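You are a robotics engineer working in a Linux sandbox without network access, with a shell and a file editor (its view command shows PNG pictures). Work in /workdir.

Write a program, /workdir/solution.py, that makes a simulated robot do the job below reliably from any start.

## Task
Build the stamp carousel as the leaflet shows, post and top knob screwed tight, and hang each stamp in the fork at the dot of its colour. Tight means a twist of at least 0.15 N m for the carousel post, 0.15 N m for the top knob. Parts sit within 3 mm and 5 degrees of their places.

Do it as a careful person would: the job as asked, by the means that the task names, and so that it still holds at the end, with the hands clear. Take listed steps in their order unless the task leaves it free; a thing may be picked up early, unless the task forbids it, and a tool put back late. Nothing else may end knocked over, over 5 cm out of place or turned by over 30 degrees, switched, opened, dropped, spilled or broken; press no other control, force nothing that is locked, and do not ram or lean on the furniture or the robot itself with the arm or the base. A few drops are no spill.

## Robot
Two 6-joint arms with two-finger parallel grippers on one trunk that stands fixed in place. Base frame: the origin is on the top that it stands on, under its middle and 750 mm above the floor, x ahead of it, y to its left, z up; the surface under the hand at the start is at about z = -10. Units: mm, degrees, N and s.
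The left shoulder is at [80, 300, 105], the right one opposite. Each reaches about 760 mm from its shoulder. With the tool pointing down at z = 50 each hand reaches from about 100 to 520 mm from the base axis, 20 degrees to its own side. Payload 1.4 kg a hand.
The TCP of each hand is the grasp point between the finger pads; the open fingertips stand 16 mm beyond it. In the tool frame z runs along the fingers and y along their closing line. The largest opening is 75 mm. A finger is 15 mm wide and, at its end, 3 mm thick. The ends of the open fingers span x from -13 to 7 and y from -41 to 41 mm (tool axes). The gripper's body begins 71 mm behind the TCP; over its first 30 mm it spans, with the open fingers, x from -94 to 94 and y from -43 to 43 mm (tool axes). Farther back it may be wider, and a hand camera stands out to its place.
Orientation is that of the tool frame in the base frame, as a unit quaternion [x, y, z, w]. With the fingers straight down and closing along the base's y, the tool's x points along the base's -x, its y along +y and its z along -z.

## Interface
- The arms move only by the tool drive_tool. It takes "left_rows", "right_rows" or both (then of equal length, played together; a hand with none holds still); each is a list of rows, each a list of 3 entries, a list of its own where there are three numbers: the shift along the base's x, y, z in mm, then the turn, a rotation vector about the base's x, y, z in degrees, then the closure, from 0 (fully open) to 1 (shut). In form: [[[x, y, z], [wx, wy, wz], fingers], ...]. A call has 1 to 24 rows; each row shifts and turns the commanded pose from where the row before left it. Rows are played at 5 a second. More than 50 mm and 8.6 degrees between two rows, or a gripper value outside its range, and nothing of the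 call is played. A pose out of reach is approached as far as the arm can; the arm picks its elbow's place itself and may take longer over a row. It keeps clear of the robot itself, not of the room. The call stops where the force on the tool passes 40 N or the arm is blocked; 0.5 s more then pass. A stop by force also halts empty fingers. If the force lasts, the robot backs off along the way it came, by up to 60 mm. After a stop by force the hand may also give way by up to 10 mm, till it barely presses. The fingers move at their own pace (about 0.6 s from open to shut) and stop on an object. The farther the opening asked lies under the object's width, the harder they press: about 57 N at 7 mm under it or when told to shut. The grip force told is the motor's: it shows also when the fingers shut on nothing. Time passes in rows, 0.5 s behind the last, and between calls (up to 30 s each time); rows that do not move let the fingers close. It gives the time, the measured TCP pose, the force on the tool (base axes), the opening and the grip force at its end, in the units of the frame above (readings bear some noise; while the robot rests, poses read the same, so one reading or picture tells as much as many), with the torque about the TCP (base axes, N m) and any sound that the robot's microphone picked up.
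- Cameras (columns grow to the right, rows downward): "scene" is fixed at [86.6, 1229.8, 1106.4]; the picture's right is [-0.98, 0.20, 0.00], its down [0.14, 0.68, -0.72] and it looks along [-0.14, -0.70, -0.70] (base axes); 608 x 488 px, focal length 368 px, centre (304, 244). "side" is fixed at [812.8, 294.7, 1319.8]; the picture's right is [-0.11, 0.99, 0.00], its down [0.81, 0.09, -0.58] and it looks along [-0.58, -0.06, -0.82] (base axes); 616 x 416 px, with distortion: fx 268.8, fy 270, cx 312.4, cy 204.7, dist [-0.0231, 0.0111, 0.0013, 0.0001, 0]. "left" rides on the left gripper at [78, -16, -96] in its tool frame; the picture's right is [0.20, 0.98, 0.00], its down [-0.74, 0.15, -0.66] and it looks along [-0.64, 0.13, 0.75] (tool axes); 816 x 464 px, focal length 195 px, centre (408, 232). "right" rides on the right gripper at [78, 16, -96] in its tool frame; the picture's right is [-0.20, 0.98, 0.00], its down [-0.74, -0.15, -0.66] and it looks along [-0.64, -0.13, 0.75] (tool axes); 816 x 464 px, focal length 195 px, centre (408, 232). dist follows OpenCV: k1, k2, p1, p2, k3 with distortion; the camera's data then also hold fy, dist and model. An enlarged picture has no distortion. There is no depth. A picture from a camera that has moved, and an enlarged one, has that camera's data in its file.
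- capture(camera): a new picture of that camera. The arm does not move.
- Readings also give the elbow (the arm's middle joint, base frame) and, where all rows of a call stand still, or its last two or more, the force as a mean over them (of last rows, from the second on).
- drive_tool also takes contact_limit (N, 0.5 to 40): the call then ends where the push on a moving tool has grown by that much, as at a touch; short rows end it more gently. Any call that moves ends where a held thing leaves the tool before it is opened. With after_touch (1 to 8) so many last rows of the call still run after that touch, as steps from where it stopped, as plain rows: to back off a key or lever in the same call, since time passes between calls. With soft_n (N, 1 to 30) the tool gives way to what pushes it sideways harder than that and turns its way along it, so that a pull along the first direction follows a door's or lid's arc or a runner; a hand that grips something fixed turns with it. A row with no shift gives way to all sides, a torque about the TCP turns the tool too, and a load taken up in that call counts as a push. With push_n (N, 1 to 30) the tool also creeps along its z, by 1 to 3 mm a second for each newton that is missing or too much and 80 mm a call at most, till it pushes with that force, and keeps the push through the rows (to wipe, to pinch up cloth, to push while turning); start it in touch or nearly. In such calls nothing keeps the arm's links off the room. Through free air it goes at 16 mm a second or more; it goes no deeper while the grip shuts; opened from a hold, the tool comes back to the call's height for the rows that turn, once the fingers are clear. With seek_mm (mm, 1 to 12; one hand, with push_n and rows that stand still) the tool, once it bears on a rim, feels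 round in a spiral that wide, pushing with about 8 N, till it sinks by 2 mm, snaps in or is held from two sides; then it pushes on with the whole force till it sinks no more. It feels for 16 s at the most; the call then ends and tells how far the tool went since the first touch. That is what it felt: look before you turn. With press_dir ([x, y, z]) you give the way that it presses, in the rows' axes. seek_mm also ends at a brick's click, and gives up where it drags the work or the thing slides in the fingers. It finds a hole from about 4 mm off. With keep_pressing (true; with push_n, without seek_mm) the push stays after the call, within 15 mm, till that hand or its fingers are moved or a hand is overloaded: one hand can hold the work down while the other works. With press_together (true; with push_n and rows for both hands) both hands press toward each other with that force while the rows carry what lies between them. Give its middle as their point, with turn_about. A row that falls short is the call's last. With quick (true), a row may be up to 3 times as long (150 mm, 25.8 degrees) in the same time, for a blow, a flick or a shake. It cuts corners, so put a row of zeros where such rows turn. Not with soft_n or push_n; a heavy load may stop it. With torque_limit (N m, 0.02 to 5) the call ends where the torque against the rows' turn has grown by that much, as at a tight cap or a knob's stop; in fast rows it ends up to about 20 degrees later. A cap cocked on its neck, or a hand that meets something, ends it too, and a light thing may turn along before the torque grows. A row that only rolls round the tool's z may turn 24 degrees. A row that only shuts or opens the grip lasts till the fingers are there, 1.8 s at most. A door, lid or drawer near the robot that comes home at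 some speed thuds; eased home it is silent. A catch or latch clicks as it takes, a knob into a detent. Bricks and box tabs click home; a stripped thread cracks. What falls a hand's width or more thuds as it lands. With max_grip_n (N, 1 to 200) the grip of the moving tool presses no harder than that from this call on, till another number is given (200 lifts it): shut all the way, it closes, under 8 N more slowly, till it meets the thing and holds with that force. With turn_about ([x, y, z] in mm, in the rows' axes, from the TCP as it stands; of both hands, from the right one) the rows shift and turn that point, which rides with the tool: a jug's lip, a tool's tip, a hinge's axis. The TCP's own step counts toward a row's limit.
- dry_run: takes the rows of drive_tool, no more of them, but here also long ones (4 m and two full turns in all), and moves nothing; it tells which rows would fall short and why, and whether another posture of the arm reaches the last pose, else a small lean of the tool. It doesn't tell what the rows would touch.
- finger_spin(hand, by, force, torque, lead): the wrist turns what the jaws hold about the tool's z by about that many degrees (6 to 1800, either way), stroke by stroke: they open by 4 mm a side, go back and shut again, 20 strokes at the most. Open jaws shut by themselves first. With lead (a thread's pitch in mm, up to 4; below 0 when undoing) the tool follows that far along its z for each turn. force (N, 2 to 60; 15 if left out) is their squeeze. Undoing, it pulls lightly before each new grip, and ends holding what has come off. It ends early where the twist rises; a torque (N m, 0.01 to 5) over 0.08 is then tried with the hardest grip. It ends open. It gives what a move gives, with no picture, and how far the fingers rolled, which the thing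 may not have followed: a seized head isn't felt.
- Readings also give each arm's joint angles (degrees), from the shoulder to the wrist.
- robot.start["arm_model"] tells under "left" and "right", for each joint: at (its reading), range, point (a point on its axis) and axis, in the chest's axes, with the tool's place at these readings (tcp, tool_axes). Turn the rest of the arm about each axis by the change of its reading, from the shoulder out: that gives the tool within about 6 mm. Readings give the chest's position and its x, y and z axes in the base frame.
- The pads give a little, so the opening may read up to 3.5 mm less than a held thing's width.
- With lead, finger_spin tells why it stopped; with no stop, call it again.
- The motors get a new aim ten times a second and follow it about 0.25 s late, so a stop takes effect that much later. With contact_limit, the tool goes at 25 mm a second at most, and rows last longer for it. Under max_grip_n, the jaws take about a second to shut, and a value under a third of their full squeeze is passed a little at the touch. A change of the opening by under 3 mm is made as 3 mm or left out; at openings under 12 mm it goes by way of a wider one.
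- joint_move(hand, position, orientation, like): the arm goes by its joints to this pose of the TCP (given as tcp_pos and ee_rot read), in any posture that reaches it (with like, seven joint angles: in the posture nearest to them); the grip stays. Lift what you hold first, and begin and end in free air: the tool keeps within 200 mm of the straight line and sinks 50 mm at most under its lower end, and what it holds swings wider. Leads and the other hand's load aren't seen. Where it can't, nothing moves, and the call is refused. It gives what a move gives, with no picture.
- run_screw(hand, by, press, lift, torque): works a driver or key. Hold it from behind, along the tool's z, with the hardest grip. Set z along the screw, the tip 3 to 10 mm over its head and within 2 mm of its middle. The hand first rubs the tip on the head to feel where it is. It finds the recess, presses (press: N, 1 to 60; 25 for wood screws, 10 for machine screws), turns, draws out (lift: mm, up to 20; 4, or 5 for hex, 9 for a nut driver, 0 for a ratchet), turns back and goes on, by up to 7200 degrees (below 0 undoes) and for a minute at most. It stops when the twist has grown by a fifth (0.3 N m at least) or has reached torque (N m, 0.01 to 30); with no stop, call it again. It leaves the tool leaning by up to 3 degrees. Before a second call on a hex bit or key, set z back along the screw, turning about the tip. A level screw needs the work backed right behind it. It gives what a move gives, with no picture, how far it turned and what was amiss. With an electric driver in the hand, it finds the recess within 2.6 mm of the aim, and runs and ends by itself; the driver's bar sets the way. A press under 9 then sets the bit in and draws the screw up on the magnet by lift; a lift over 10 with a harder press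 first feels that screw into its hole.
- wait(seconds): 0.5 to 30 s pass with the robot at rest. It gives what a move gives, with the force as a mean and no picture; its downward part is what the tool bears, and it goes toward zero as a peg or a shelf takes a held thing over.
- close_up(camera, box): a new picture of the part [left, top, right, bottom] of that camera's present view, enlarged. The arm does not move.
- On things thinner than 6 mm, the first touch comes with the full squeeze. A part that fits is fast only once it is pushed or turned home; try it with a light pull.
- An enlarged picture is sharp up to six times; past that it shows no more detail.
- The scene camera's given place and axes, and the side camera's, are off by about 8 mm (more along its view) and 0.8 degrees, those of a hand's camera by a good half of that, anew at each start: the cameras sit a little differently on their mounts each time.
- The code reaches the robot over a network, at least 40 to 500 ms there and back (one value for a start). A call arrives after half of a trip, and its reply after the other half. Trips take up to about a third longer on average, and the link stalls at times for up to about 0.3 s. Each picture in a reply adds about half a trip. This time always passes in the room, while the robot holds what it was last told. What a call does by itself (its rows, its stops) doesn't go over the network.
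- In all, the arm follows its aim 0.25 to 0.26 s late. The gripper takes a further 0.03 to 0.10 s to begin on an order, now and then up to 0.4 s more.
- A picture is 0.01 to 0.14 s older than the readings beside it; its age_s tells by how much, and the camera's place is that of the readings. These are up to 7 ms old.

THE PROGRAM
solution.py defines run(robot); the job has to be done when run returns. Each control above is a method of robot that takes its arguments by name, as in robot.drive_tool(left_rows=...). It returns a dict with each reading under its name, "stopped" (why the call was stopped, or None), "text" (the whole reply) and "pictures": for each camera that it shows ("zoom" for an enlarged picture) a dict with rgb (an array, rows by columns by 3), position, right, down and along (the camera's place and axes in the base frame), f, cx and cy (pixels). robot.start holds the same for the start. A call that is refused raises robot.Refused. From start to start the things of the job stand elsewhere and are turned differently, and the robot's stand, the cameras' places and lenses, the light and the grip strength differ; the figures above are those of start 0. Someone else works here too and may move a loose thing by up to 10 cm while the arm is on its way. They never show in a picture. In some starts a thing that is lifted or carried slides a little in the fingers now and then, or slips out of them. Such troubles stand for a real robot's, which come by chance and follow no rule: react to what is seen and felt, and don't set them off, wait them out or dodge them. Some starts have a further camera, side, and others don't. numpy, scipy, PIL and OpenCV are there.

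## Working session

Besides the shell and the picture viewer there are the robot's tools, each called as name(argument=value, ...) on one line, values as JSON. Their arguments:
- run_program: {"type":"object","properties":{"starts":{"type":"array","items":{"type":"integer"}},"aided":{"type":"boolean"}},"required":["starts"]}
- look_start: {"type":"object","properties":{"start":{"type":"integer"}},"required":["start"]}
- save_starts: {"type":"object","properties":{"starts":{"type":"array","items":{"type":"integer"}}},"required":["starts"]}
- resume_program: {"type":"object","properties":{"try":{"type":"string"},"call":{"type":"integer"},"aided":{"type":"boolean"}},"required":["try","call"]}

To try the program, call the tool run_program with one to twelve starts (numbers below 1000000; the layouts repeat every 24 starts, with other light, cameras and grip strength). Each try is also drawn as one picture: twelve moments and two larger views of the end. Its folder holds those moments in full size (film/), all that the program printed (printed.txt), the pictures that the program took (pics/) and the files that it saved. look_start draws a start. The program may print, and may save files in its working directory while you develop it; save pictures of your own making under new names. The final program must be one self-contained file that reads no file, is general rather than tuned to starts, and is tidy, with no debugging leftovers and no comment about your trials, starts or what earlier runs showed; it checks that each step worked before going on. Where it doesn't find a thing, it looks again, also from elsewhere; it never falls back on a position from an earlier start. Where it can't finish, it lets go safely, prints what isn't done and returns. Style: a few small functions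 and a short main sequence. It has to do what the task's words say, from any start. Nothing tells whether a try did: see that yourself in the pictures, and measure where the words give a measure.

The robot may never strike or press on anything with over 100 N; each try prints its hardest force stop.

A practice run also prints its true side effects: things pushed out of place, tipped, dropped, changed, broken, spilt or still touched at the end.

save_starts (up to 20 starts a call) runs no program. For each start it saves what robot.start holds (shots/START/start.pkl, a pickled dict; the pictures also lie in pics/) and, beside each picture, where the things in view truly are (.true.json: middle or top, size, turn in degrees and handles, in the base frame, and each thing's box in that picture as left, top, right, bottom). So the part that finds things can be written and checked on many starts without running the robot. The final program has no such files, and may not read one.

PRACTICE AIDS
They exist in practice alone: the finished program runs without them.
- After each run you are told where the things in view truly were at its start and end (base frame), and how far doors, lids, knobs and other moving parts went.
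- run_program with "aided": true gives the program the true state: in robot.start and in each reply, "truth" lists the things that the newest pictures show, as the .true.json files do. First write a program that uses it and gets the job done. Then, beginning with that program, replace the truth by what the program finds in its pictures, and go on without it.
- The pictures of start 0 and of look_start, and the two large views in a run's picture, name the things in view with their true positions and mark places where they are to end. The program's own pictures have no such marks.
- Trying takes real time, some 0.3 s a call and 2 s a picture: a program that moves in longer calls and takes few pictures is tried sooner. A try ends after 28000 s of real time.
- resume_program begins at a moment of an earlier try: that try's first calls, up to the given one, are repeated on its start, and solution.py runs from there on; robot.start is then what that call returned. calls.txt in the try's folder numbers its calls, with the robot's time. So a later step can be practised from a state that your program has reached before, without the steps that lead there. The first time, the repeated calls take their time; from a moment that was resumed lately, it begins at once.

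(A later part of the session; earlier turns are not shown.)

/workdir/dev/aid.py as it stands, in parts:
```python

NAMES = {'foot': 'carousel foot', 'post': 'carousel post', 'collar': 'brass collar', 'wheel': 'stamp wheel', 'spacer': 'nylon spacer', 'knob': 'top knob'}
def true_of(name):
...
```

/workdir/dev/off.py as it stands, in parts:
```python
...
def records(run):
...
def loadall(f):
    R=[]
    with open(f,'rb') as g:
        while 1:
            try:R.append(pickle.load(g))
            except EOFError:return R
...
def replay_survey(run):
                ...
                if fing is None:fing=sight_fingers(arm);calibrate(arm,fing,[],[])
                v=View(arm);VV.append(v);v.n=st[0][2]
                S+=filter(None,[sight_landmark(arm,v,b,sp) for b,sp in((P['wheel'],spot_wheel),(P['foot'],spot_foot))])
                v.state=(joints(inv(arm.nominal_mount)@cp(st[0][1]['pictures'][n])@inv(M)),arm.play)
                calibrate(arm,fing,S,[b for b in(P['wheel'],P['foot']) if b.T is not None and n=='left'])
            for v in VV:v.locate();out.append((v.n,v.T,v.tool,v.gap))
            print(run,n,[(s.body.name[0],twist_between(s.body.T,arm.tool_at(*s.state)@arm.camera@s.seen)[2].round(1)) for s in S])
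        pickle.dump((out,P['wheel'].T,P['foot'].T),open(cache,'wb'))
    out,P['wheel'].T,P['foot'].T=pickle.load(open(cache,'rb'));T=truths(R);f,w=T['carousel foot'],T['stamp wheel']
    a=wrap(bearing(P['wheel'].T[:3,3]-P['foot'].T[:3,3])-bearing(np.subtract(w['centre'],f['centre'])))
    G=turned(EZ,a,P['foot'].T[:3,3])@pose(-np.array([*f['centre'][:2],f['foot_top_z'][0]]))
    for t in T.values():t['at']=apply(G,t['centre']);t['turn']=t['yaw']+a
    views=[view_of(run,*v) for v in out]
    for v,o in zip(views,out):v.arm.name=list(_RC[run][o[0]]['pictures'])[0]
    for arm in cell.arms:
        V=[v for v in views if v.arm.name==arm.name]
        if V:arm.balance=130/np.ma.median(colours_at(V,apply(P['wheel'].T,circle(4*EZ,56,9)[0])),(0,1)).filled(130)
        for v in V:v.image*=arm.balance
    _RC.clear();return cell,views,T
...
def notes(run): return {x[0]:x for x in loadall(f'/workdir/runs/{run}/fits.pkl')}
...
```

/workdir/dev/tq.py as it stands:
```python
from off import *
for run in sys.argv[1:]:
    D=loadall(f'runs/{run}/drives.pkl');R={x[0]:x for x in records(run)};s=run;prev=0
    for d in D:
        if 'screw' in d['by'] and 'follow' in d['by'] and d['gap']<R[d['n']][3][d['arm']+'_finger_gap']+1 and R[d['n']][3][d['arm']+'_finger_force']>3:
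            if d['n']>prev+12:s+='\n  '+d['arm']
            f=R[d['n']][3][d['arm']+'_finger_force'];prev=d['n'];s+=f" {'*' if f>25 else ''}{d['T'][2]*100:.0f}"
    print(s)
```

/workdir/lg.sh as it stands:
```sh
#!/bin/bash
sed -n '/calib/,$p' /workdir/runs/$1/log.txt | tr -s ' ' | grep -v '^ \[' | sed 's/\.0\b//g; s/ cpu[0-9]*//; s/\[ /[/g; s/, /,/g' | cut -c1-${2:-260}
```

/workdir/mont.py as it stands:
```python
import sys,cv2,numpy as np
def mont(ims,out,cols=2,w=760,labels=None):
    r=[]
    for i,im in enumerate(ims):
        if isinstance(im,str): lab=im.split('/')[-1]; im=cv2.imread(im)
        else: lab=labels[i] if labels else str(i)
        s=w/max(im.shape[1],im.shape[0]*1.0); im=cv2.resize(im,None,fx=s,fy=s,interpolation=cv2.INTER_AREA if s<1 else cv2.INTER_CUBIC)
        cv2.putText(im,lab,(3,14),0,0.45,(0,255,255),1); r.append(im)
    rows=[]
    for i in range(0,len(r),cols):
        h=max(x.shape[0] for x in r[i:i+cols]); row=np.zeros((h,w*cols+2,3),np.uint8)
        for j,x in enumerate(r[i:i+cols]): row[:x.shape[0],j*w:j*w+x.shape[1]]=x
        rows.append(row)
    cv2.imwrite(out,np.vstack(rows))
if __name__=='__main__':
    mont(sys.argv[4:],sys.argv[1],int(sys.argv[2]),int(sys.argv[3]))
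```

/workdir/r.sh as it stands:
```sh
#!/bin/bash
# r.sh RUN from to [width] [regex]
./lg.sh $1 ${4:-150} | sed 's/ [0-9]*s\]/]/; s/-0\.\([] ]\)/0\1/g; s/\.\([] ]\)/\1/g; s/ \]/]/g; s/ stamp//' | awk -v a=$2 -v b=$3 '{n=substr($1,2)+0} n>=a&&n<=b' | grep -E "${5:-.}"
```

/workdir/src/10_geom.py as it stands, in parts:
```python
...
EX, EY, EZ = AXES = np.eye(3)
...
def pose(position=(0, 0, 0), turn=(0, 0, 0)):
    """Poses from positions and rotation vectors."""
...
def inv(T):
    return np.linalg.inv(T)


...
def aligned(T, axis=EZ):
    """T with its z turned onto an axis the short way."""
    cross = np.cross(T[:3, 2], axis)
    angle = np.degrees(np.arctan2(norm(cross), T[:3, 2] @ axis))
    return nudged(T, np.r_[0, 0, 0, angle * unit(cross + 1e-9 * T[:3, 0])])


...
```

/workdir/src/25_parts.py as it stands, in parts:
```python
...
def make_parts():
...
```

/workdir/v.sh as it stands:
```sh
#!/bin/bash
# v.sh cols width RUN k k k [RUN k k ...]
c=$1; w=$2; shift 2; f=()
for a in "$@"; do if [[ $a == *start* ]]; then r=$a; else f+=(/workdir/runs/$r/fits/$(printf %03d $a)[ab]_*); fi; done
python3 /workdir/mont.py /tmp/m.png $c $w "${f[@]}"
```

```bash
cd /workdir && cat > dev/tq2.py <<'E'
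from off import *
run=sys.argv[1];a,b=map(int,sys.argv[2:4])
D={d['n']:d for d in loadall(f'/workdir/runs/{run}/drives.pkl')}
for n,name,kw,r in records(run):
    if a<=n<=b:
        T={t['name']:t for t in r.get('truth') or [] if 'centre' in t}
        if name=='drive_tool':
            h='left' if 'left_rows' in kw else 'right';rows=kw[h+'_rows'];tz=sum(x[1][2] for x in rows)
            print(n,h[0],'/'.join(D[n]['by'][-3:]) if n in D else 'STOP',len(rows),f'turn {tz:.0f}',{k:v for k,v in kw.items() if 'rows' not in k} or '','gap',r[h+'_finger_gap'],'f',r[h+'_finger_force'],'Tz',r[h+'_wrist_torque'][2],'F',np.round(r[h+'_wrist_force']),'z',r[h+'_tcp_pos'][2])
        elif T: print(n,name,*[f"{k.split()[-1]}:{t['centre']} y{t['yaw']} t{t['tilt']}" for k,t in T.items() if k.split()[-1] in sys.argv[4:]])
E
cd dev; python3 tq2.py 028_start6 160 385 foot post | grep -v -E "screw/grip 3 .*200|rock" | cut -c1-150
```

```text
160 l line/through/follow 13 turn -0  gap 28.3 f 0.2 Tz 0.08 F [ 0. -1. -5.] z 145.3
161 l travel/travel/follow 12 turn 48  gap 28.3 f 0.0 Tz -0.05 F [ 3. -1.  5.] z 205.5
162 r reach_for/travel/follow 20 turn 123  gap 31.9 f 0.2 Tz -0.08 F [-8. -4. -5.] z 125.5
163 close_up foot:[381.0, -17.0, 14.0] y46.0 t0 post:[381.0, -17.0, 71.0] y-127.0 t0
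165 r line/through/follow 11 turn -0  gap 31.9 f 0.1 Tz 0.07 F [5. 3. 1.] z 67.9
168 r install/screw/grip 3 turn 0 {'max_grip_n': np.float64(12.5)} gap 15.7 f 8.4 Tz -0.03 F [ 1.  1. -1.] z 67.0
169 r screw/through/follow 23 turn -150  gap 15.7 f 8.2 Tz 0.11 F [ -4. -11.   1.] z 67.7
171 r screw/through/follow 14 turn 150 {'quick': True} gap 29.7 f 0.1 Tz -0.1 F [-10.  -4.  -2.] z 65.8
173 r install/screw/grip 3 turn 0 {'max_grip_n': np.float64(12.5)} gap 15.5 f 15.8 Tz 0.0 F [-1. -2.  0.] z 66.8
174 r screw/through/follow 23 turn -150  gap 15.7 f 10.9 Tz 0.08 F [ -5. -10.  -0.] z 67.4
176 r screw/through/follow 14 turn 150 {'quick': True} gap 29.7 f 0.2 Tz -0.07 F [-11.  -6.  -3.] z 66.8
178 r install/screw/grip 3 turn 0 {'max_grip_n': np.float64(12.5)} gap 15.7 f 15.1 Tz 0.02 F [ 2. -1. -0.] z 66.6
179 r screw/through/follow 23 turn -150  gap 15.7 f 16.0 Tz 0.17 F [ -4. -10.  -0.] z 66.9
181 r screw/through/follow 14 turn 150 {'quick': True} gap 29.5 f 0.0 Tz -0.07 F [-11.  -5.  -3.] z 65.7
183 r install/screw/grip 3 turn 0 {'max_grip_n': np.float64(12.5)} gap 15.5 f 16.3 Tz -0.04 F [-0. -1.  0.] z 64.6
184 r screw/through/follow 23 turn -150  gap 15.7 f 11.5 Tz 0.11 F [ -4. -10.   1.] z 65.2
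186 r screw/through/follow 14 turn 150 {'quick': True} gap 29.7 f 0.1 Tz -0.1 F [-9. -4. -3.] z 65.2
188 r install/screw/grip 3 turn 0 {'max_grip_n': np.float64(12.5)} gap 15.5 f 15.7 Tz -0.01 F [ 3.  2. -0.] z 65.4
189 r screw/through/follow 23 turn -150  gap 15.7 f 10.9 Tz 0.13 F [ -4. -11.   0.] z 65.8
191 r screw/through/follow 14 turn 150 {'quick': True} gap 29.7 f 0.0 Tz -0.06 F [-9. -4. -3.] z 65.6
193 r install/screw/grip 3 turn 0 {'max_grip_n': np.float64(12.5)} gap 15.5 f 15.6 Tz -0.01 F [-2. -1.  0.] z 61.6
194 r screw/through/follow 23 turn -150  gap 15.8 f 11.0 Tz 0.12 F [ -5. -11.   0.] z 62.6
196 r screw/through/follow 14 turn 150 {'quick': True} gap 29.9 f 0.1 Tz -0.05 F [-11.  -4.  -3.] z 64.3
198 r install/screw/grip 3 turn 0 {'max_grip_n': np.float64(12.5)} gap 15.7 f 11.1 Tz -0.04 F [5. 3. 1.] z 62.7
199 r screw/through/follow 23 turn -150  gap 15.8 f 11.0 Tz 0.09 F [ -4. -11.  -0.] z 63.0
201 r screw/through/follow 14 turn 150 {'quick': True} gap 29.9 f 0.1 Tz -0.07 F [-10.  -4.  -3.] z 64.1
203 r install/screw/grip 3 turn 0 {'max_grip_n': np.float64(12.5)} gap 15.5 f 15.6 Tz -0.05 F [ 0.  0. -0.] z 62.7
204 r screw/through/follow 23 turn -150  gap 15.7 f 11.0 Tz 0.09 F [ -4. -10.  -0.] z 63.2
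206 r screw/through/follow 14 turn 150 {'quick': True} gap 29.7 f 0.1 Tz -0.06 F [-10.  -4.  -3.] z 63.9
208 r install/screw/grip 3 turn 0 {'max_grip_n': np.float64(12.5)} gap 15.7 f 10.5 Tz -0.04 F [1. 0. 0.] z 64.3
209 r screw/through/follow 21 turn -130  gap 15.8 f 11.2 Tz 0.13 F [ -5. -10.  -0.] z 66.0
211 r screw/through/follow 8 turn -4  gap 15.1 f 56.7 Tz 0.14 F [ -4. -10.   0.] z 65.8
213 r screw/through/follow 13 turn 135 {'quick': True} gap 30.1 f 0.1 Tz -0.08 F [-9. -5. -3.] z 62.1
215 r install/screw/grip 3 turn 0 {'max_grip_n': np.float64(12.5)} gap 15.5 f 15.9 Tz 0.03 F [-1. -2.  0.] z 63.5
216 r screw/through/follow 21 turn -130  gap 15.7 f 10.9 Tz 0.17 F [-3. -9.  0.] z 65.7
218 r screw/through/follow 7 turn -4  gap 14.9 f 57.4 Tz 0.29 F [ -4. -11.   1.] z 65.2
219 r screw/through/follow 7 turn -4  gap 15.1 f 56.5 Tz 0.32 F [ -5. -11.  -0.] z 65.1
220 r screw/through/follow 7 turn -4  gap 15.1 f 57.0 Tz 0.15 F [ -6. -10.   0.] z 64.8
222 r screw/through/follow 13 turn 142 {'quick': True} gap 30.1 f 0.1 Tz -0.07 F [-9. -5. -2.] z 63.2
224 r install/screw/grip 3 turn 0 {'max_grip_n': np.float64(12.5)} gap 15.7 f 13.8 Tz 0.02 F [-2. -2.  0.] z 64.0
225 r screw/through/follow 21 turn -130  gap 15.7 f 13.7 Tz 0.25 F [ -5. -10.   1.] z 66.9
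227 r screw/through/follow 7 turn -4  gap 15.1 f 57.4 Tz 0.34 F [ -5. -11.  -0.] z 66.6
228 r screw/through/follow 8 turn -4  gap 15.1 f 56.7 Tz 0.4 F [ -5. -10.  -0.] z 66.3
229 r screw/through/follow 6 turn -4  gap 15.1 f 57.0 Tz 0.38 F [ -5. -10.  -1.] z 65.9
230 r screw/through/follow 7 turn -4  gap 15.1 f 56.9 Tz 0.38 F [ -6. -10.  -0.] z 65.6
231 r screw/through/follow 7 turn -3  gap 15.1 f 57.2 Tz 0.37 F [ -6. -12.  -1.] z 65.5
233 r screw/through/follow 14 turn 150 {'quick': True} gap 30.1 f 0.1 Tz -0.07 F [-9. -4. -3.] z 63.5
235 r install/screw/grip 3 turn 0 {'max_grip_n': np.float64(12.5)} gap 15.7 f 14.7 Tz 0.01 F [4. 2. 2.] z 61.1
236 r screw/through/follow 21 turn -130  gap 4.9 f 13.7 Tz 0.18 F [-9. -5.  2.] z 64.2
238 r screw/through/follow 8 turn -4  gap 4.5 f 57.2 Tz 0.28 F [-9. -7.  0.] z 63.9
239 r screw/through/follow 8 turn -4  gap 4.5 f 56.9 Tz 0.3 F [-9. -8. -0.] z 63.8
240 r screw/through/follow 8 turn -4  gap 4.3 f 57.0 Tz 0.34 F [-10.  -7.   0.] z 63.6
241 r screw/through/follow 8 turn -4  gap 4.3 f 56.7 Tz 0.38 F [-10.  -7.   1.] z 63.6
242 r screw/through/follow 8 turn -4  gap 4.3 f 57.1 Tz 0.26 F [-8. -4.  0.] z 63.2
244 r screw/through/follow 14 turn 151 {'quick': True} gap 30.2 f 0.1 Tz -0.06 F [-10.  -5.  -4.] z 61.8
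246 r install/screw/grip 3 turn 0 {'max_grip_n': np.float64(12.5)} gap 14.8 f 12.6 Tz -0.04 F [-1.  0.  0.] z 65.5
247 r STOP 21 turn -130  gap 4.1 f 13.0 Tz 0.02 F [-0. -1.  1.] z 64.9
248 wait foot:[378.0, -2.0, 14.0] y20.0 t0 post:[378.0, -2.0, 67.0] y-154.0 t0
249 joint_move foot:[378.0, -2.0, 14.0] y20.0 t0 post:[378.0, -2.0, 67.0] y-154.0 t0
250 r recover/free_hand/grip 3 turn 0 {'max_grip_n': 200} gap 28.1 f 0.0 Tz 0.04 F [ 1. -0. -0.] z 64.9
251 r line/through/follow 11 turn 0  gap 28.1 f 0.1 Tz -0.07 F [-2. -0. -4.] z 128.6
252 r line/through/follow 21 turn 33  gap 28.1 f 0.0 Tz -0.09 F [-12.  -5.  -5.] z 125.0
253 wait foot:[378.0, -2.0, 14.0] y20.0 t0 post:[378.0, -2.0, 67.0] y-154.0 t0
254 joint_move foot:[378.0, -2.0, 14.0] y20.0 t0 post:[378.0, -2.0, 67.0] y-154.0 t0
255 r travel/travel/follow 20 turn -122  gap 28.1 f 0.0 Tz 0.14 F [4. 2. 5.] z 211.5
256 l viewpoints/travel/follow 6 turn -1  gap 28.3 f 0.1 Tz -0.07 F [-1.  2.  1.] z 160.9
257 capture foot:[378.0, -2.0, 14.0] y20.0 t0 post:[378.0, -2.0, 67.0] y-154.0 t0
258 l viewpoints/travel/follow 5 turn 1  gap 28.3 f 0.1 Tz -0.07 F [-4. -0. -4.] z 162.2
259 close_up foot:[378.0, -2.0, 14.0] y20.0 t0 post:[378.0, -2.0, 67.0] y-154.0 t0
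260 l travel/travel/follow 6 turn -2  gap 28.3 f 0.1 Tz 0.1 F [-2. -2. -4.] z 209.0
261 r viewpoints/travel/follow 12 turn 63  gap 28.1 f 0.1 Tz -0.12 F [-6. -4. -4.] z 167.6
262 capture foot:[378.0, -2.0, 14.0] y20.0 t0 post:[378.0, -2.0, 67.0] y-154.0 t0
263 r viewpoints/travel/follow 5 turn -2  gap 28.1 f 0.2 Tz 0.06 F [-6. -7. -5.] z 167.7
264 close_up foot:[378.0, -2.0, 14.0] y20.0 t0 post:[378.0, -2.0, 67.0] y-154.0 t0
265 r viewpoints/travel/follow 7 turn 12  gap 28.1 f 0.0 Tz -0.02 F [-4. -6. -6.] z 204.3
266 close_up foot:[378.0, -2.0, 14.0] y20.0 t0 post:[378.0, -2.0, 67.0] y-154.0 t0
267 close_up foot:[378.0, -2.0, 14.0] y20.0 t0 post:[378.0, -2.0, 67.0] y-154.0 t0
268 r travel/travel/follow 14 turn -71  gap 28.1 f 0.1 Tz 0.04 F [2. 1. 4.] z 210.7
269 l reach_for/travel/follow 14 turn 30  gap 32.2 f 0.1 Tz -0.09 F [-0. -0.  3.] z 116.6
270 close_up foot:[378.0, -2.0, 14.0] y20.0 t0 post:[378.0, -2.0, 67.0] y-154.0 t0
271 l line/through/follow 7 turn 1  gap 32.2 f 0.0 Tz 0.07 F [  4. -12.   3.] z 115.1
274 l line/through/follow 11 turn 0  gap 32.2 f 0.1 Tz 0.08 F [ 2. -6.  3.] z 64.6
277 l install/screw/grip 3 turn 0 {'max_grip_n': np.float64(12.5)} gap 15.5 f 16.4 Tz -0.02 F [-2.  4. -0.] z 64.4
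278 l screw/through/follow 21 turn -130  gap 15.7 f 11.6 Tz 0.15 F [-10.   2.  -0.] z 63.0
280 l screw/through/follow 9 turn -4  gap 14.9 f 56.2 Tz 0.23 F [-12.   2.  -1.] z 62.8
281 l screw/through/follow 8 turn -4  gap 14.9 f 57.8 Tz 0.22 F [-12.   4.  -0.] z 62.7
283 l screw/through/follow 13 turn 139 {'quick': True} gap 30.1 f 0.0 Tz -0.09 F [-4. 11. -3.] z 64.4
285 l install/screw/grip 3 turn 0 {'max_grip_n': np.float64(12.5)} gap 15.8 f 8.9 Tz -0.08 F [-2.  4.  0.] z 62.8
286 l screw/through/follow 21 turn -130  gap 15.7 f 8.5 Tz 0.15 F [-12.   4.  -0.] z 60.7
288 l screw/through/follow 9 turn -4  gap 15.1 f 56.6 Tz 0.31 F [-12.   4.  -0.] z 60.8
289 l screw/through/follow 9 turn -4  gap 14.9 f 57.1 Tz 0.27 F [-12.   6.   0.] z 60.8
290 l screw/through/follow 9 turn -4  gap 14.9 f 57.1 Tz 0.29 F [-11.   5.  -1.] z 61.1
291 l screw/through/follow 8 turn -4  gap 14.9 f 57.3 Tz 0.21 F [-11.   6.   0.] z 61.4
293 l screw/through/follow 14 turn 146 {'quick': True} gap 30.1 f 0.0 Tz -0.07 F [-5. 11. -3.] z 66.1
295 l STOP 3 turn 0 {'max_grip_n': np.float64(12.5)} gap 0.0 f 0.1 Tz -0.01 F [-0.  1. -0.] z 61.4
296 wait foot:[385.0, 13.0, 14.0] y2.0 t0 post:[385.0, 13.0, 67.0] y-172.0 t0
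297 joint_move foot:[385.0, 13.0, 14.0] y2.0 t0 post:[385.0, 13.0, 67.0] y-172.0 t0
298 l recover/free_hand/grip 3 turn 0 {'max_grip_n': 200} gap 28.1 f 0.0 Tz -0.01 F [ 0.  0. -1.] z 61.1
299 l line/through/follow 11 turn 1  gap 28.1 f 0.0 Tz -0.04 F [-6. 11. -5.] z 115.0
300 l line/through/follow 9 turn -0  gap 28.1 f 0.0 Tz -0.04 F [-3.  9. -4.] z 115.1
301 wait foot:[385.0, 13.0, 14.0] y2.0 t0 post:[385.0, 13.0, 67.0] y-172.0 t0
302 joint_move foot:[385.0, 13.0, 14.0] y2.0 t0 post:[385.0, 13.0, 67.0] y-172.0 t0
303 l viewpoints/travel/follow 11 turn 30  gap 28.1 f 0.1 Tz 0.08 F [ 6. -4.  5.] z 165.9
304 capture foot:[385.0, 13.0, 14.0] y2.0 t0 post:[385.0, 13.0, 67.0] y-172.0 t0
305 l viewpoints/travel/follow 5 turn -0  gap 28.1 f 0.1 Tz 0.02 F [ 7. -4.  4.] z 163.5
306 close_up foot:[385.0, 13.0, 14.0] y2.0 t0 post:[385.0, 13.0, 67.0] y-172.0 t0
307 l viewpoints/travel/follow 12 turn -61  gap 28.1 f 0.1 Tz 0.08 F [-4.  4. -2.] z 163.0
308 capture foot:[385.0, 13.0, 14.0] y2.0 t0 post:[385.0, 13.0, 67.0] y-172.0 t0
309 l viewpoints/travel/follow 5 turn 1  gap 28.1 f 0.1 Tz 0.07 F [ 5. -8.  4.] z 164.6
310 close_up foot:[385.0, 13.0, 14.0] y2.0 t0 post:[385.0, 13.0, 67.0] y-172.0 t0
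311 l viewpoints/travel/follow 8 turn -30  gap 28.1 f 0.1 Tz 0.09 F [-2. -1. -4.] z 201.5
312 close_up foot:[385.0, 13.0, 14.0] y2.0 t0 post:[385.0, 13.0, 67.0] y-172.0 t0
313 close_up foot:[385.0, 13.0, 14.0] y2.0 t0 post:[385.0, 13.0, 67.0] y-172.0 t0
314 l travel/travel/follow 11 turn 30  gap 28.1 f 0.1 Tz 0.1 F [ 2. -1.  5.] z 204.6
315 r reach_for/travel/follow 20 turn 120  gap 32.0 f 0.2 Tz -0.01 F [-11.  -4.  -4.] z 97.7
316 close_up foot:[385.0, 13.0, 14.0] y2.0 t0 post:[385.0, 13.0, 67.0] y-172.0 t0
321 r line/through/follow 10 turn 0  gap 32.0 f 0.0 Tz 0.05 F [10.  2.  2.] z 64.3
323 r install/screw/grip 3 turn 0 {'max_grip_n': np.float64(12.5)} gap 15.7 f 13.7 Tz -0.01 F [-4. -1.  0.] z 60.7
324 r screw/through/follow 21 turn -131  gap 15.8 f 9.7 Tz 0.17 F [ -1. -11.  -1.] z 65.0
326 r screw/through/follow 10 turn -4  gap 15.1 f 57.3 Tz 0.14 F [ -3. -13.  -0.] z 64.4
328 r screw/through/follow 13 turn 134 {'quick': True} gap 30.1 f 0.0 Tz -0.12 F [-11.  -3.  -3.] z 60.8
330 r install/screw/grip 3 turn 0 {'max_grip_n': np.float64(12.5)} gap 16.2 f 10.2 Tz -0.05 F [8. 3. 2.] z 58.4
331 r screw/through/follow 21 turn -130  gap 15.8 f 8.9 Tz 0.14 F [  0. -12.  -0.] z 62.9
333 r screw/through/follow 9 turn -4  gap 15.3 f 54.0 Tz 0.16 F [ -4. -13.  -0.] z 62.4
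335 r screw/through/follow 13 turn 134 {'quick': True} gap 30.2 f 0.0 Tz 0.0 F [-11.  -2.  -2.] z 61.7
337 r install/screw/grip 3 turn 0 {'max_grip_n': np.float64(12.5)} gap 15.8 f 14.6 Tz 0.01 F [-2. -2. -0.] z 62.7
338 r screw/through/follow 21 turn -130  gap 15.8 f 8.1 Tz 0.16 F [ -1. -10.  -0.] z 67.0
340 r screw/through/follow 9 turn -4  gap 15.1 f 57.1 Tz 0.35 F [ -3. -13.   0.] z 66.4
341 r screw/through/follow 9 turn -4  gap 15.1 f 56.8 Tz 0.34 F [ -3. -12.  -0.] z 66.1
342 r screw/through/follow 9 turn -4  gap 15.3 f 57.3 Tz 0.33 F [ -5. -12.  -0.] z 65.2
343 r screw/through/follow 9 turn -4  gap 15.3 f 56.8 Tz 0.12 F [-3. -8. -0.] z 65.0
345 r screw/through/follow 14 turn 146 {'quick': True} gap 30.2 f 0.8 Tz -0.05 F [-12.  -4.  -3.] z 63.9
347 r install/screw/grip 3 turn 0 {'max_grip_n': np.float64(12.5)} gap 14.2 f 15.0 Tz 0.05 F [3. 1. 1.] z 60.1
348 r STOP 21 turn -130  gap 0.0 f 0.1 Tz 0.02 F [-1. -0. -0.] z 61.5
349 wait foot:[369.0, 16.0, 14.0] y-20.0 t0 post:[369.0, 16.0, 67.0] y166.0 t0
350 joint_move foot:[369.0, 16.0, 14.0] y-20.0 t0 post:[369.0, 16.0, 67.0] y166.0 t0
351 r recover/free_hand/grip 3 turn 0 {'max_grip_n': 200} gap 27.7 f 0.1 Tz 0.0 F [ 2. -0. -1.] z 63.7
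352 r line/through/follow 10 turn -1  gap 28.1 f 0.0 Tz -0.07 F [-0.  1. -4.] z 100.3
353 r line/through/follow 21 turn 31  gap 28.1 f 0.0 Tz -0.03 F [-14.  -3.  -4.] z 99.0
354 wait foot:[368.0, 16.0, 14.0] y-20.0 t0 post:[368.0, 16.0, 67.0] y166.0 t0
355 joint_move foot:[368.0, 16.0, 14.0] y-20.0 t0 post:[368.0, 16.0, 67.0] y166.0 t0
356 r travel/travel/follow 20 turn -120  gap 28.1 f 0.0 Tz 0.13 F [2. 1. 3.] z 211.2
357 l viewpoints/travel/follow 6 turn 1  gap 28.1 f 0.1 Tz -0.1 F [2. 2. 3.] z 161.7
358 capture foot:[368.0, 16.0, 14.0] y-20.0 t0 post:[368.0, 16.0, 67.0] y166.0 t0
359 l viewpoints/travel/follow 5 turn -2  gap 28.1 f 0.1 Tz 0.1 F [4. 0. 3.] z 161.9
360 close_up foot:[368.0, 16.0, 14.0] y-20.0 t0 post:[368.0, 16.0, 67.0] y166.0 t0
361 l viewpoints/travel/follow 10 turn -28  gap 28.1 f 0.0 Tz -0.09 F [-6.  6. -5.] z 160.1
362 capture foot:[368.0, 16.0, 14.0] y-20.0 t0 post:[368.0, 16.0, 67.0] y166.0 t0
363 l viewpoints/travel/follow 5 turn 0  gap 28.1 f 0.0 Tz -0.11 F [ 6. -4.  5.] z 161.5
364 close_up foot:[368.0, 16.0, 14.0] y-20.0 t0 post:[368.0, 16.0, 67.0] y166.0 t0
365 l viewpoints/travel/follow 6 turn -1  gap 28.1 f 0.0 Tz 0.06 F [-4.  3. -4.] z 202.4
366 close_up foot:[368.0, 16.0, 14.0] y-20.0 t0 post:[368.0, 16.0, 67.0] y166.0 t0
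367 close_up foot:[368.0, 16.0, 14.0] y-20.0 t0 post:[368.0, 16.0, 67.0] y166.0 t0
368 l reach_for/travel/follow 10 turn 47  gap 32.0 f 0.1 Tz -0.1 F [-9.  8. -6.] z 141.2
369 close_up foot:[368.0, 16.0, 14.0] y-20.0 t0 post:[368.0, 16.0, 67.0] y166.0 t0
371 l line/through/follow 13 turn -0  gap 32.0 f 0.1 Tz 0.06 F [ 1. -1.  3.] z 67.6
374 l install/screw/grip 3 turn 0 {'max_grip_n': np.float64(12.5)} gap 15.7 f 12.7 Tz 0.0 F [-1.  1.  0.] z 64.6
375 l screw/through/follow 17 turn -100  gap 15.7 f 13.4 Tz 0.17 F [-9.  6.  1.] z 63.8
377 l screw/through/follow 6 turn -4  gap 14.9 f 56.7 Tz 0.31 F [-10.   6.  -1.] z 63.8
378 l screw/through/follow 6 turn -4  gap 15.1 f 56.5 Tz 0.3 F [-9.  6.  0.] z 63.6
379 l screw/through/follow 6 turn -4  gap 15.1 f 57.1 Tz 0.44 F [-10.   6.   1.] z 63.6
380 l screw/release/grip 3 turn 0 {'max_grip_n': 200} gap 28.1 f 0.0 Tz 0.02 F [-0.  1.  0.] z 63.9
381 l line/through/follow 13 turn 2  gap 28.1 f 0.0 Tz 0.09 F [-1.  0. -5.] z 139.0
382 close_up foot:[368.0, 16.0, 14.0] y-20.0 t0 post:[368.0, 16.0, 67.0] y166.0 t0
383 close_up foot:[368.0, 16.0, 14.0] y-20.0 t0 post:[368.0, 16.0, 67.0] y166.0 t0
384 l reach_for/travel/follow 11 turn 30  gap 40.1 f 0.1 Tz -0.04 F [ 0. -1.  2.] z 47.5
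385 close_up foot:[368.0, 16.0, 14.0] y-20.0 t0 post:[368.0, 16.0, 67.0] y166.0 t0
```

```bash
cd /workdir && python3 dev/tq.py 028_start{0,3,11,20,2,1,9} 2>&1 | cut -c1-200; cd dev; python3 tq2.py 028_start3 302 314 spacer | cut -c1-150;  python3 tq2.py 028_start1 366 392 knob post | cut -c1-150; cd ..; ./r.sh 028_start1 366 389 170
```

```text
028_start0
  left 13 12 12 11 13 13 9 *6 12 *25 *25 *29 *34
  left 10 14 9 15 16 13 9 13 14 *14 13 *12 14 *10 21 *38
028_start3
  left 15 12 12 9 13 11 12 14 12 11 *18 20 *23 15 *26 *31 *35 *36 *31 18 *37 *29 *27 *33 *35 19 *43
028_start11
  left 8 10 9 7 11 11 7 *9 7 *12 16 *20 *28 *31 *35
028_start20
  left 12 12 12 13 13 13 15 *10 21 *27 *34 *36 *34 *27 18 *33 *31 *40 *40 *37 22 *32 *28 *35 *38 *38 16 *34 *30 *33 *40 *44
  left 14 10 16 15 14 17 10 15 13 *12 12 *10 15 *14 17 *33 *33 *35 *35 *58
  left 20 *57
028_start2
  right 10 10 11 9 11 12 9 12 *10 19 *30 *30 *35 *36 *41
  right 13 13 14 10 12 8 12 12 17 16 11 13 *14 15 *12 17 *11 13 *15 15 *14 25 *34 *53
028_start1
  right 11 12 10 14 11 9 11 *11 17 *28 *33 *37 *36 *31 12 *26 *32 *40
028_start9
  left 16 16 16 16 14 12 10 *13 19 *27 *29 *37 *38
  left 11 9 15 12 14 10 15 14 10 11 14 16 *18 17 *16 13 *14 14 *15 17 *9 26 *27 *42
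302 l reach_for/travel/follow 14 turn 44  gap 39.4 f 0.0 Tz 0.09 F [-8. -4. -2.] z 28.8
303 close_up spacer:[447.0, 499.0, -1.0] y-162.0 t0
304 l line/through/follow 7 turn 0  gap 39.4 f 0.1 Tz 0.01 F [8. 5. 0.] z 31.3
305 l reach_for/settle/rock 24 turn 0 {'quick': True} gap 39.4 f 0.0 Tz 0.02 F [2. 2. 1.] z 31.9
306 l line/through/follow 7 turn -0  gap 39.4 f 0.0 Tz 0.1 F [-7. -5.  0.] z 12.2
307 l reach_for/settle/rock 24 turn 0 {'quick': True} gap 39.4 f 0.1 Tz 0.01 F [ 2.  1. -1.] z 10.0
308 l pick/clasp/grip 3 turn 0 {'max_grip_n': 40} gap 0.0 f 5.2 Tz 0.0 F [ 2.  1. -0.] z 10.0
309 l recover/free_hand/grip 3 turn 0 {'max_grip_n': 200} gap 34.1 f 0.2 Tz 0.01 F [ 0.  2. -0.] z 10.0
310 l line/through/follow 8 turn 0  gap 34.1 f 0.0 Tz -0.04 F [-2. -1. -5.] z 28.0
311 l line/through/follow 7 turn 0  gap 34.1 f 0.1 Tz -0.05 F [9. 5. 0.] z 28.9
312 wait spacer:[379.0, 506.0, -1.0] y-162.0 t0
313 joint_move spacer:[379.0, 506.0, -1.0] y-162.0 t0
314 l viewpoints/travel/follow 13 turn -62  gap 34.1 f 0.1 Tz 0.06 F [-1.  1. -4.] z 208.2
366 r pick/clasp/grip 3 turn 0 {'max_grip_n': 40} gap 28.9 f 33.7 Tz 0.01 F [2. 3. 0.] z 24.5
367 r line/through/follow 9 turn 0  gap 28.9 f 32.9 Tz 0.0 F [-1.  1. -4.] z 53.6
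368 close_up post:[357.0, -140.0, 63.0] y89.0 t0 knob:[122.0, 188.0, 37.0] y-3.0 t0
369 r STOP 24 turn 142  gap 28.9 f 33.6 Tz -0.01 F [4. 8. 4.] z 170.9
370 r fetch/travel/follow 11 turn 32  gap 28.9 f 33.5 Tz -0.03 F [2. 6. 3.] z 168.1
371 close_up post:[357.0, -140.0, 63.0] y89.0 t0 knob:[358.0, -141.0, 154.0] y176.0 t5
372 r line/through/follow 6 turn -2  gap 28.9 f 33.2 Tz 0.09 F [ 1. -1.  3.] z 161.7
373 r hover/settle/rock 24 turn 0 {'quick': True} gap 28.9 f 33.6 Tz 0.02 F [1. 2. 1.] z 162.7
374 close_up post:[357.0, -140.0, 63.0] y89.0 t0 knob:[359.0, -139.0, 149.0] y175.0 t3
375 close_up post:[357.0, -140.0, 63.0] y89.0 t0 knob:[359.0, -139.0, 149.0] y175.0 t3
376 r line/through/follow 6 turn -2  gap 28.9 f 33.1 Tz 0.07 F [6. 4. 3.] z 147.8
377 r hover/settle/rock 24 turn 0 {'quick': True} gap 28.9 f 33.0 Tz -0.01 F [-0.  0. -1.] z 147.4
378 close_up post:[357.0, -140.0, 63.0] y89.0 t0 knob:[358.0, -140.0, 133.0] y173.0 t3
379 r stack_on/lower/rock 24 turn -0 {'quick': True} gap 28.9 f 33.2 Tz 0.02 F [-0. -2. -0.] z 140.6
380 r stack_on/lower/rock 24 turn -0 {'quick': True} gap 28.7 f 33.0 Tz -0.02 F [1. 2. 3.] z 140.4
381 r stack_on/release/grip 3 turn 0 {'max_grip_n': 200} gap 42.6 f 0.1 Tz 0.01 F [-0.  0.  0.] z 140.6
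382 r line/through/follow 9 turn -0  gap 42.6 f 0.0 Tz 0.08 F [ 2. -2. -5.] z 169.2
383 r reach_for/travel/follow 15 turn -53  gap 46.7 f 0.1 Tz 0.05 F [1. 1. 3.] z 161.4
384 close_up post:[357.0, -140.0, 63.0] y89.0 t0 knob:[424.0, -139.0, 93.0] y-108.0 t61
385 r reach_for/settle/rock 24 turn 1 {'quick': True} gap 46.7 f 0.1 Tz -0.01 F [3. 2. 2.] z 163.7
386 r line/through/follow 7 turn -0  gap 46.7 f 0.0 Tz 0.05 F [5. 1. 3.] z 137.3
387 r reach_for/settle/rock 24 turn 0 {'quick': True} gap 46.7 f 0.2 Tz 0.01 F [2. 1. 1.] z 135.3
388 r install/screw/grip 3 turn 0 {'max_grip_n': 8} gap 0.0 f 15.9 Tz 0.01 F [1. 0. 1.] z 135.2
389 r recover/free_hand/grip 3 turn 0 {'max_grip_n': 200} gap 42.2 f 0.0 Tz 0.02 F [ 1. -1. -0.] z 135.2
390 r line/through/follow 7 turn 0  gap 42.2 f 0.1 Tz 0.03 F [-7. -2. -5.] z 162.5
391 r line/through/follow 6 turn -0  gap 42.2 f 0.1 Tz -0.1 F [5. 2. 2.] z 161.1
392 wait post:[357.0, -140.0, 63.0] y89.0 t0 knob:[424.0, -139.0, 93.0] y-108.0 t61
[368] #108 measure_load knob 0.70 at [125.2 185.5 26.6] lean 4.1 moved [0 -0.6 0.8 1.1 1.2 0.4] err [-1 1 -1] y0 t0
[371] #109 measure_load knob 0.72 at [364.3 -138.8 144.4] lean 2.4 moved [-0.8 -0.2 -0.5 -0.6 1.8 1.9] err [-2 1 0] y0 t5
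[373] rock settle [363 -135.4 167.8] [-0.1 1 1.2 0.3 0 0.1] [1 2 1] 28.9
[374] #110 refit_stack wheel 0.95 at [365.1 -137.9 81.1] lean 0.4 moved [-0.2 0 -0.6 0 -0.2 -0.1] err [-1 1 3] y-1 t0
[375] #111 measure_load knob 0.77 at [365.4 -136.6 139.2] lean 1.9 moved [-0.5 0.1 0.2 -0.6 1.1 1.4] err [-2 2 0] y0 t3
[377] rock settle [362.6 -136.4 152.4] [-0.1 0.1 -1.6 -0.1 0.3 0] [0 0 -1] 28.9
[378] #112 refit_stack wheel 0.94 at [365.6 -138 81.4] lean 0.5 moved [0.4 0 0.3 0 -0.1 0] err [-1 1 3] y-1 t0
[379] rock lower [363.5 -136.3 145.6] [0.5 0.3 0.2 -0.1 -0.5 -0.1] [0 -2 0] 28.9
[380] rock lower [364.5 -137 145.5] [1.5 -0.4 6.8 -0.1 -1.3 -0.1] [1 2 3] 28.7
[382] grasp screw right 24 270 cost -7
[384] #113 refit_stack wheel 0.85 at [364.7 -138.8 80.7] lean 0.4 moved [-0.8 -0.8 -0.7 -0.1 0.2 0.1] err [-1 0 2] y-1 t0
[385] rock settle [366 -155.6 170.8] [0.2 -0.7 -0.3 -0.2 -0.1 -0.1] [3 2 2] 46.7
[387] rock settle [365.6 -142.7 142.4] [0.1 -0.2 -0.3 0 -0.1 0] [2 1 1] 46.7
[388] TROUBLE missed the knob ['run','run','build','attempt','install','screw']
[388] BEGIN recover knob
```

```bash
cd /workdir && cat > dev/m1.py <<'E'
from off import *
NM={'post':'carousel post','knob':'top knob','collar':'brass collar','spacer':'nylon spacer','wheel':'stamp wheel'}
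H={k:p.height for k,p in make_parts().items()}
for d in sorted(sum([glob.glob('/workdir/runs/'+a+'*') for a in sys.argv[2:]],[])):
    run=os.path.basename(d)
    if not os.path.exists(d+'/drives.pkl'):continue
    D=loadall(d+'/drives.pkl');R={x[0]:x[3] for x in records(run)};N=sorted(notes(run).values(),key=lambda x:x[0])
    groups=[]
    for x in D:
        if x['load']==sys.argv[1] and 'lower' in x['by'] and 'stack_on' in x['by']:
            if groups and groups[-1][-1]['n']==x['n']-1:groups[-1].append(x)
            else:groups.append([x])
    for g in groups:
        n0=g[0]['n'];name=g[0]['load'];prev=[x for x in D if x['n']<n0][-1]
        ml=[x for x in N if x[5]=='measure_load' and x[2][-1][0]<n0][-1];ih=inv(ml[2][-1][2])@ml[1][0][1]
        st=[x for x in N if x[5]=='refit_stack' and x[2][-1][0]<n0][-1];base=st[1][0][1]@pose(-79*EZ*(st[1][0][0]=='wheel'))
        tip=27.8 if name=='post' else 117.3
        rel=lambda T:(inv(aligned(base))@T@ih)[:3,3]-tip*EZ
        T={t['name']:t for t in R[n0-1].get('truth') or [] if 'centre' in t};b=T.get('carousel foot' if name=='post' else 'carousel post');t=T.get(NM[name])
        tr=(np.r_[np.subtract(t['centre'],b['centre'])[:2],t['centre'][2]-H[name]/2-b['foot_top_z'][1]].round(1),t['tilt']) if t and b else ''
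        print(run[1:3],run[9:],g[0]['arm'][0],'hover',rel(prev['tool']).round(1),'true',*tr,'z',*[f"{rel(x['tool'])[2]:.1f}" for x in g])
E
cd dev; python3 m1.py knob 023 024 025 028; python3 m1.py post 024 025 028; cd ..; ./v.sh 2 800 028_start1 109 111 112 113
```

```text
25 0 l hover [-0.6  0.1  5.4] true [0.  0.  6.5] 1 z -1.6 -4.8 -4.8
25 12 l hover [ 0.7 -0.2  6. ] true [0.  0.  6.5] 2 z -0.7 -3.2
25 13 l hover [-0.4 -0.7  4.5] true [ 0.  -1.   5.5] 1 z -3.9 -4.3
25 19 r hover [ 0.7 -0.4  6.5] true [ 0.  -1.   6.5] 1 z -0.1 -2.8
25 5 r hover [-0.1  1.3  5. ] true [ 0.  -1.   5.5] 1 z -3.0 -3.6
25 6 l hover [-0.2 -1.8  4.2] true [0.  1.  5.5] 1 z -0.4 -3.8 -3.7
25 8 l hover [-0.7 -0.7  5.8] true [ 0.  -1.   6.5] 1 z -1.2 -4.1
28 0 l hover [-0.6 -0.4  5.8] true [0.  0.  6.5] 1 z -1.5 -4.4
28 1 r hover [0.8 0.3 3.9] true [1.  0.  6.5] 3 z -2.4 -2.5
28 2 r hover [1.  0.3 4.6] true [ 1.  -1.   3.5] 1 z 0.9 0.3 2.2 -0.2 1.1 0.6 1.1 0.2
28 2 r hover [0.3 0.6 6.2] true [ 1.  -1.   5.5] 0 z 0.7 0.4 2.1 -2.6 -3.0
28 20 l hover [-0.7 -0.1  6.6] true [ 0.  -1.   7.5] 1 z -1.3 -3.8
28 9 l hover [ 0.3 -0.7  5.5] true [ 0.  -1.   6.5] 1 z -1.4 -3.9
25 0 l hover [-0.1 -0.2  5.8] true [-3.   1.   6.4] 2 z -0.9 -4.4 -7.7 -8.4
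25 12 l hover [-2.5  0.8  5.4] true [-2.   1.   0.4] 1 z 4.2 5.7 4.2 6.0 4.2 5.1 4.3
25 12 l hover [ 0.7 -0.3  6. ] true [1.  0.  4.4] 0 z -2.4 -6.0 -6.1
25 13 l hover [0.7 0.1 6.5] true [ 0.  -1.   5.4] 1 z -1.3 -7.0 -7.2
25 19 r hover [-0.1 -1.   5.9] true [ 0.  -1.   4.4] 1 z -1.9 -7.0 -7.3
25 3 l hover [-0.7 -2.2  6.3] true [-5.  -2.  12.4] 8 z 2.1 -3.7 -4.3 -4.1 -4.3 -2.1 -4.5 -3.1 -4.8
25 3 l hover [0.9 0.3 7.7] true [-5.   0.  11.4] 1 z -0.2 -2.7 -0.9 -2.9 0.5 -3.1 -1.7 -3.1
25 3 l hover [-0.   0.4  5.7] true [-6.   1.  10.4] 5 z -0.0 -3.2 -3.5 -2.3 -3.5 -1.7 -3.7 -2.6 -4.0
25 3 l hover [-0.9  0.7  5.5] true [-1.   0.   5.4] 1 z -1.3 -6.2 -6.4
25 5 r hover [-1.3 -0.6  6.1] true [-1.   0.   5.4] 0 z -2.4 -6.8 -7.3
25 6 l hover [0.9 0.4 4.3] true [2.  1.  3.4] 0 z 0.4 -6.8 -7.3
25 8 l hover [-0.4  0.3  6. ] true [-1.   0.   6.4] 1 z 0.1 -0.1 0.8 -0.4 2.5 -5.5 -8.1
28 0 l hover [-1.5  0.7  4.9] true [-2.   1.   4.4] 0 z 0.8 1.0 1.6 1.2 1.8 -5.1 -7.1
28 1 r hover [-0.6 -0.6  5. ] true [1.  0.  2.4] 1 z -2.3 -6.6 -6.8
28 11 l hover [-0.8 -0.5  5.9] true [-1.  -1.   5.4] 1 z -2.2 -7.4 -7.6
28 2 r hover [-2.3 -0.   6.1] true [-3.  -1.   5.4] 1 z 1.2 1.2 3.0 0.8 2.4 -6.8 -7.0
28 20 l hover [-0.3  1.2  6.3] true [-1.   1.   5.4] 1 z -0.7 -7.3 -7.8
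28 3 l hover [-0.5 -0.7  5.5] true [ 0.  -2.   4.4] 1 z 2.4 1.6 4.4 1.2 2.5 -4.8 -6.6
28 6 l hover [-0.2  2.7  5. ] true [0.  3.  3.4] 1 z 0.8 -6.8 -6.8
28 9 l hover [-1.   0.4  6.9] true [-2.  -1.   4.4] 1 z -1.4 -5.2 -5.4
```

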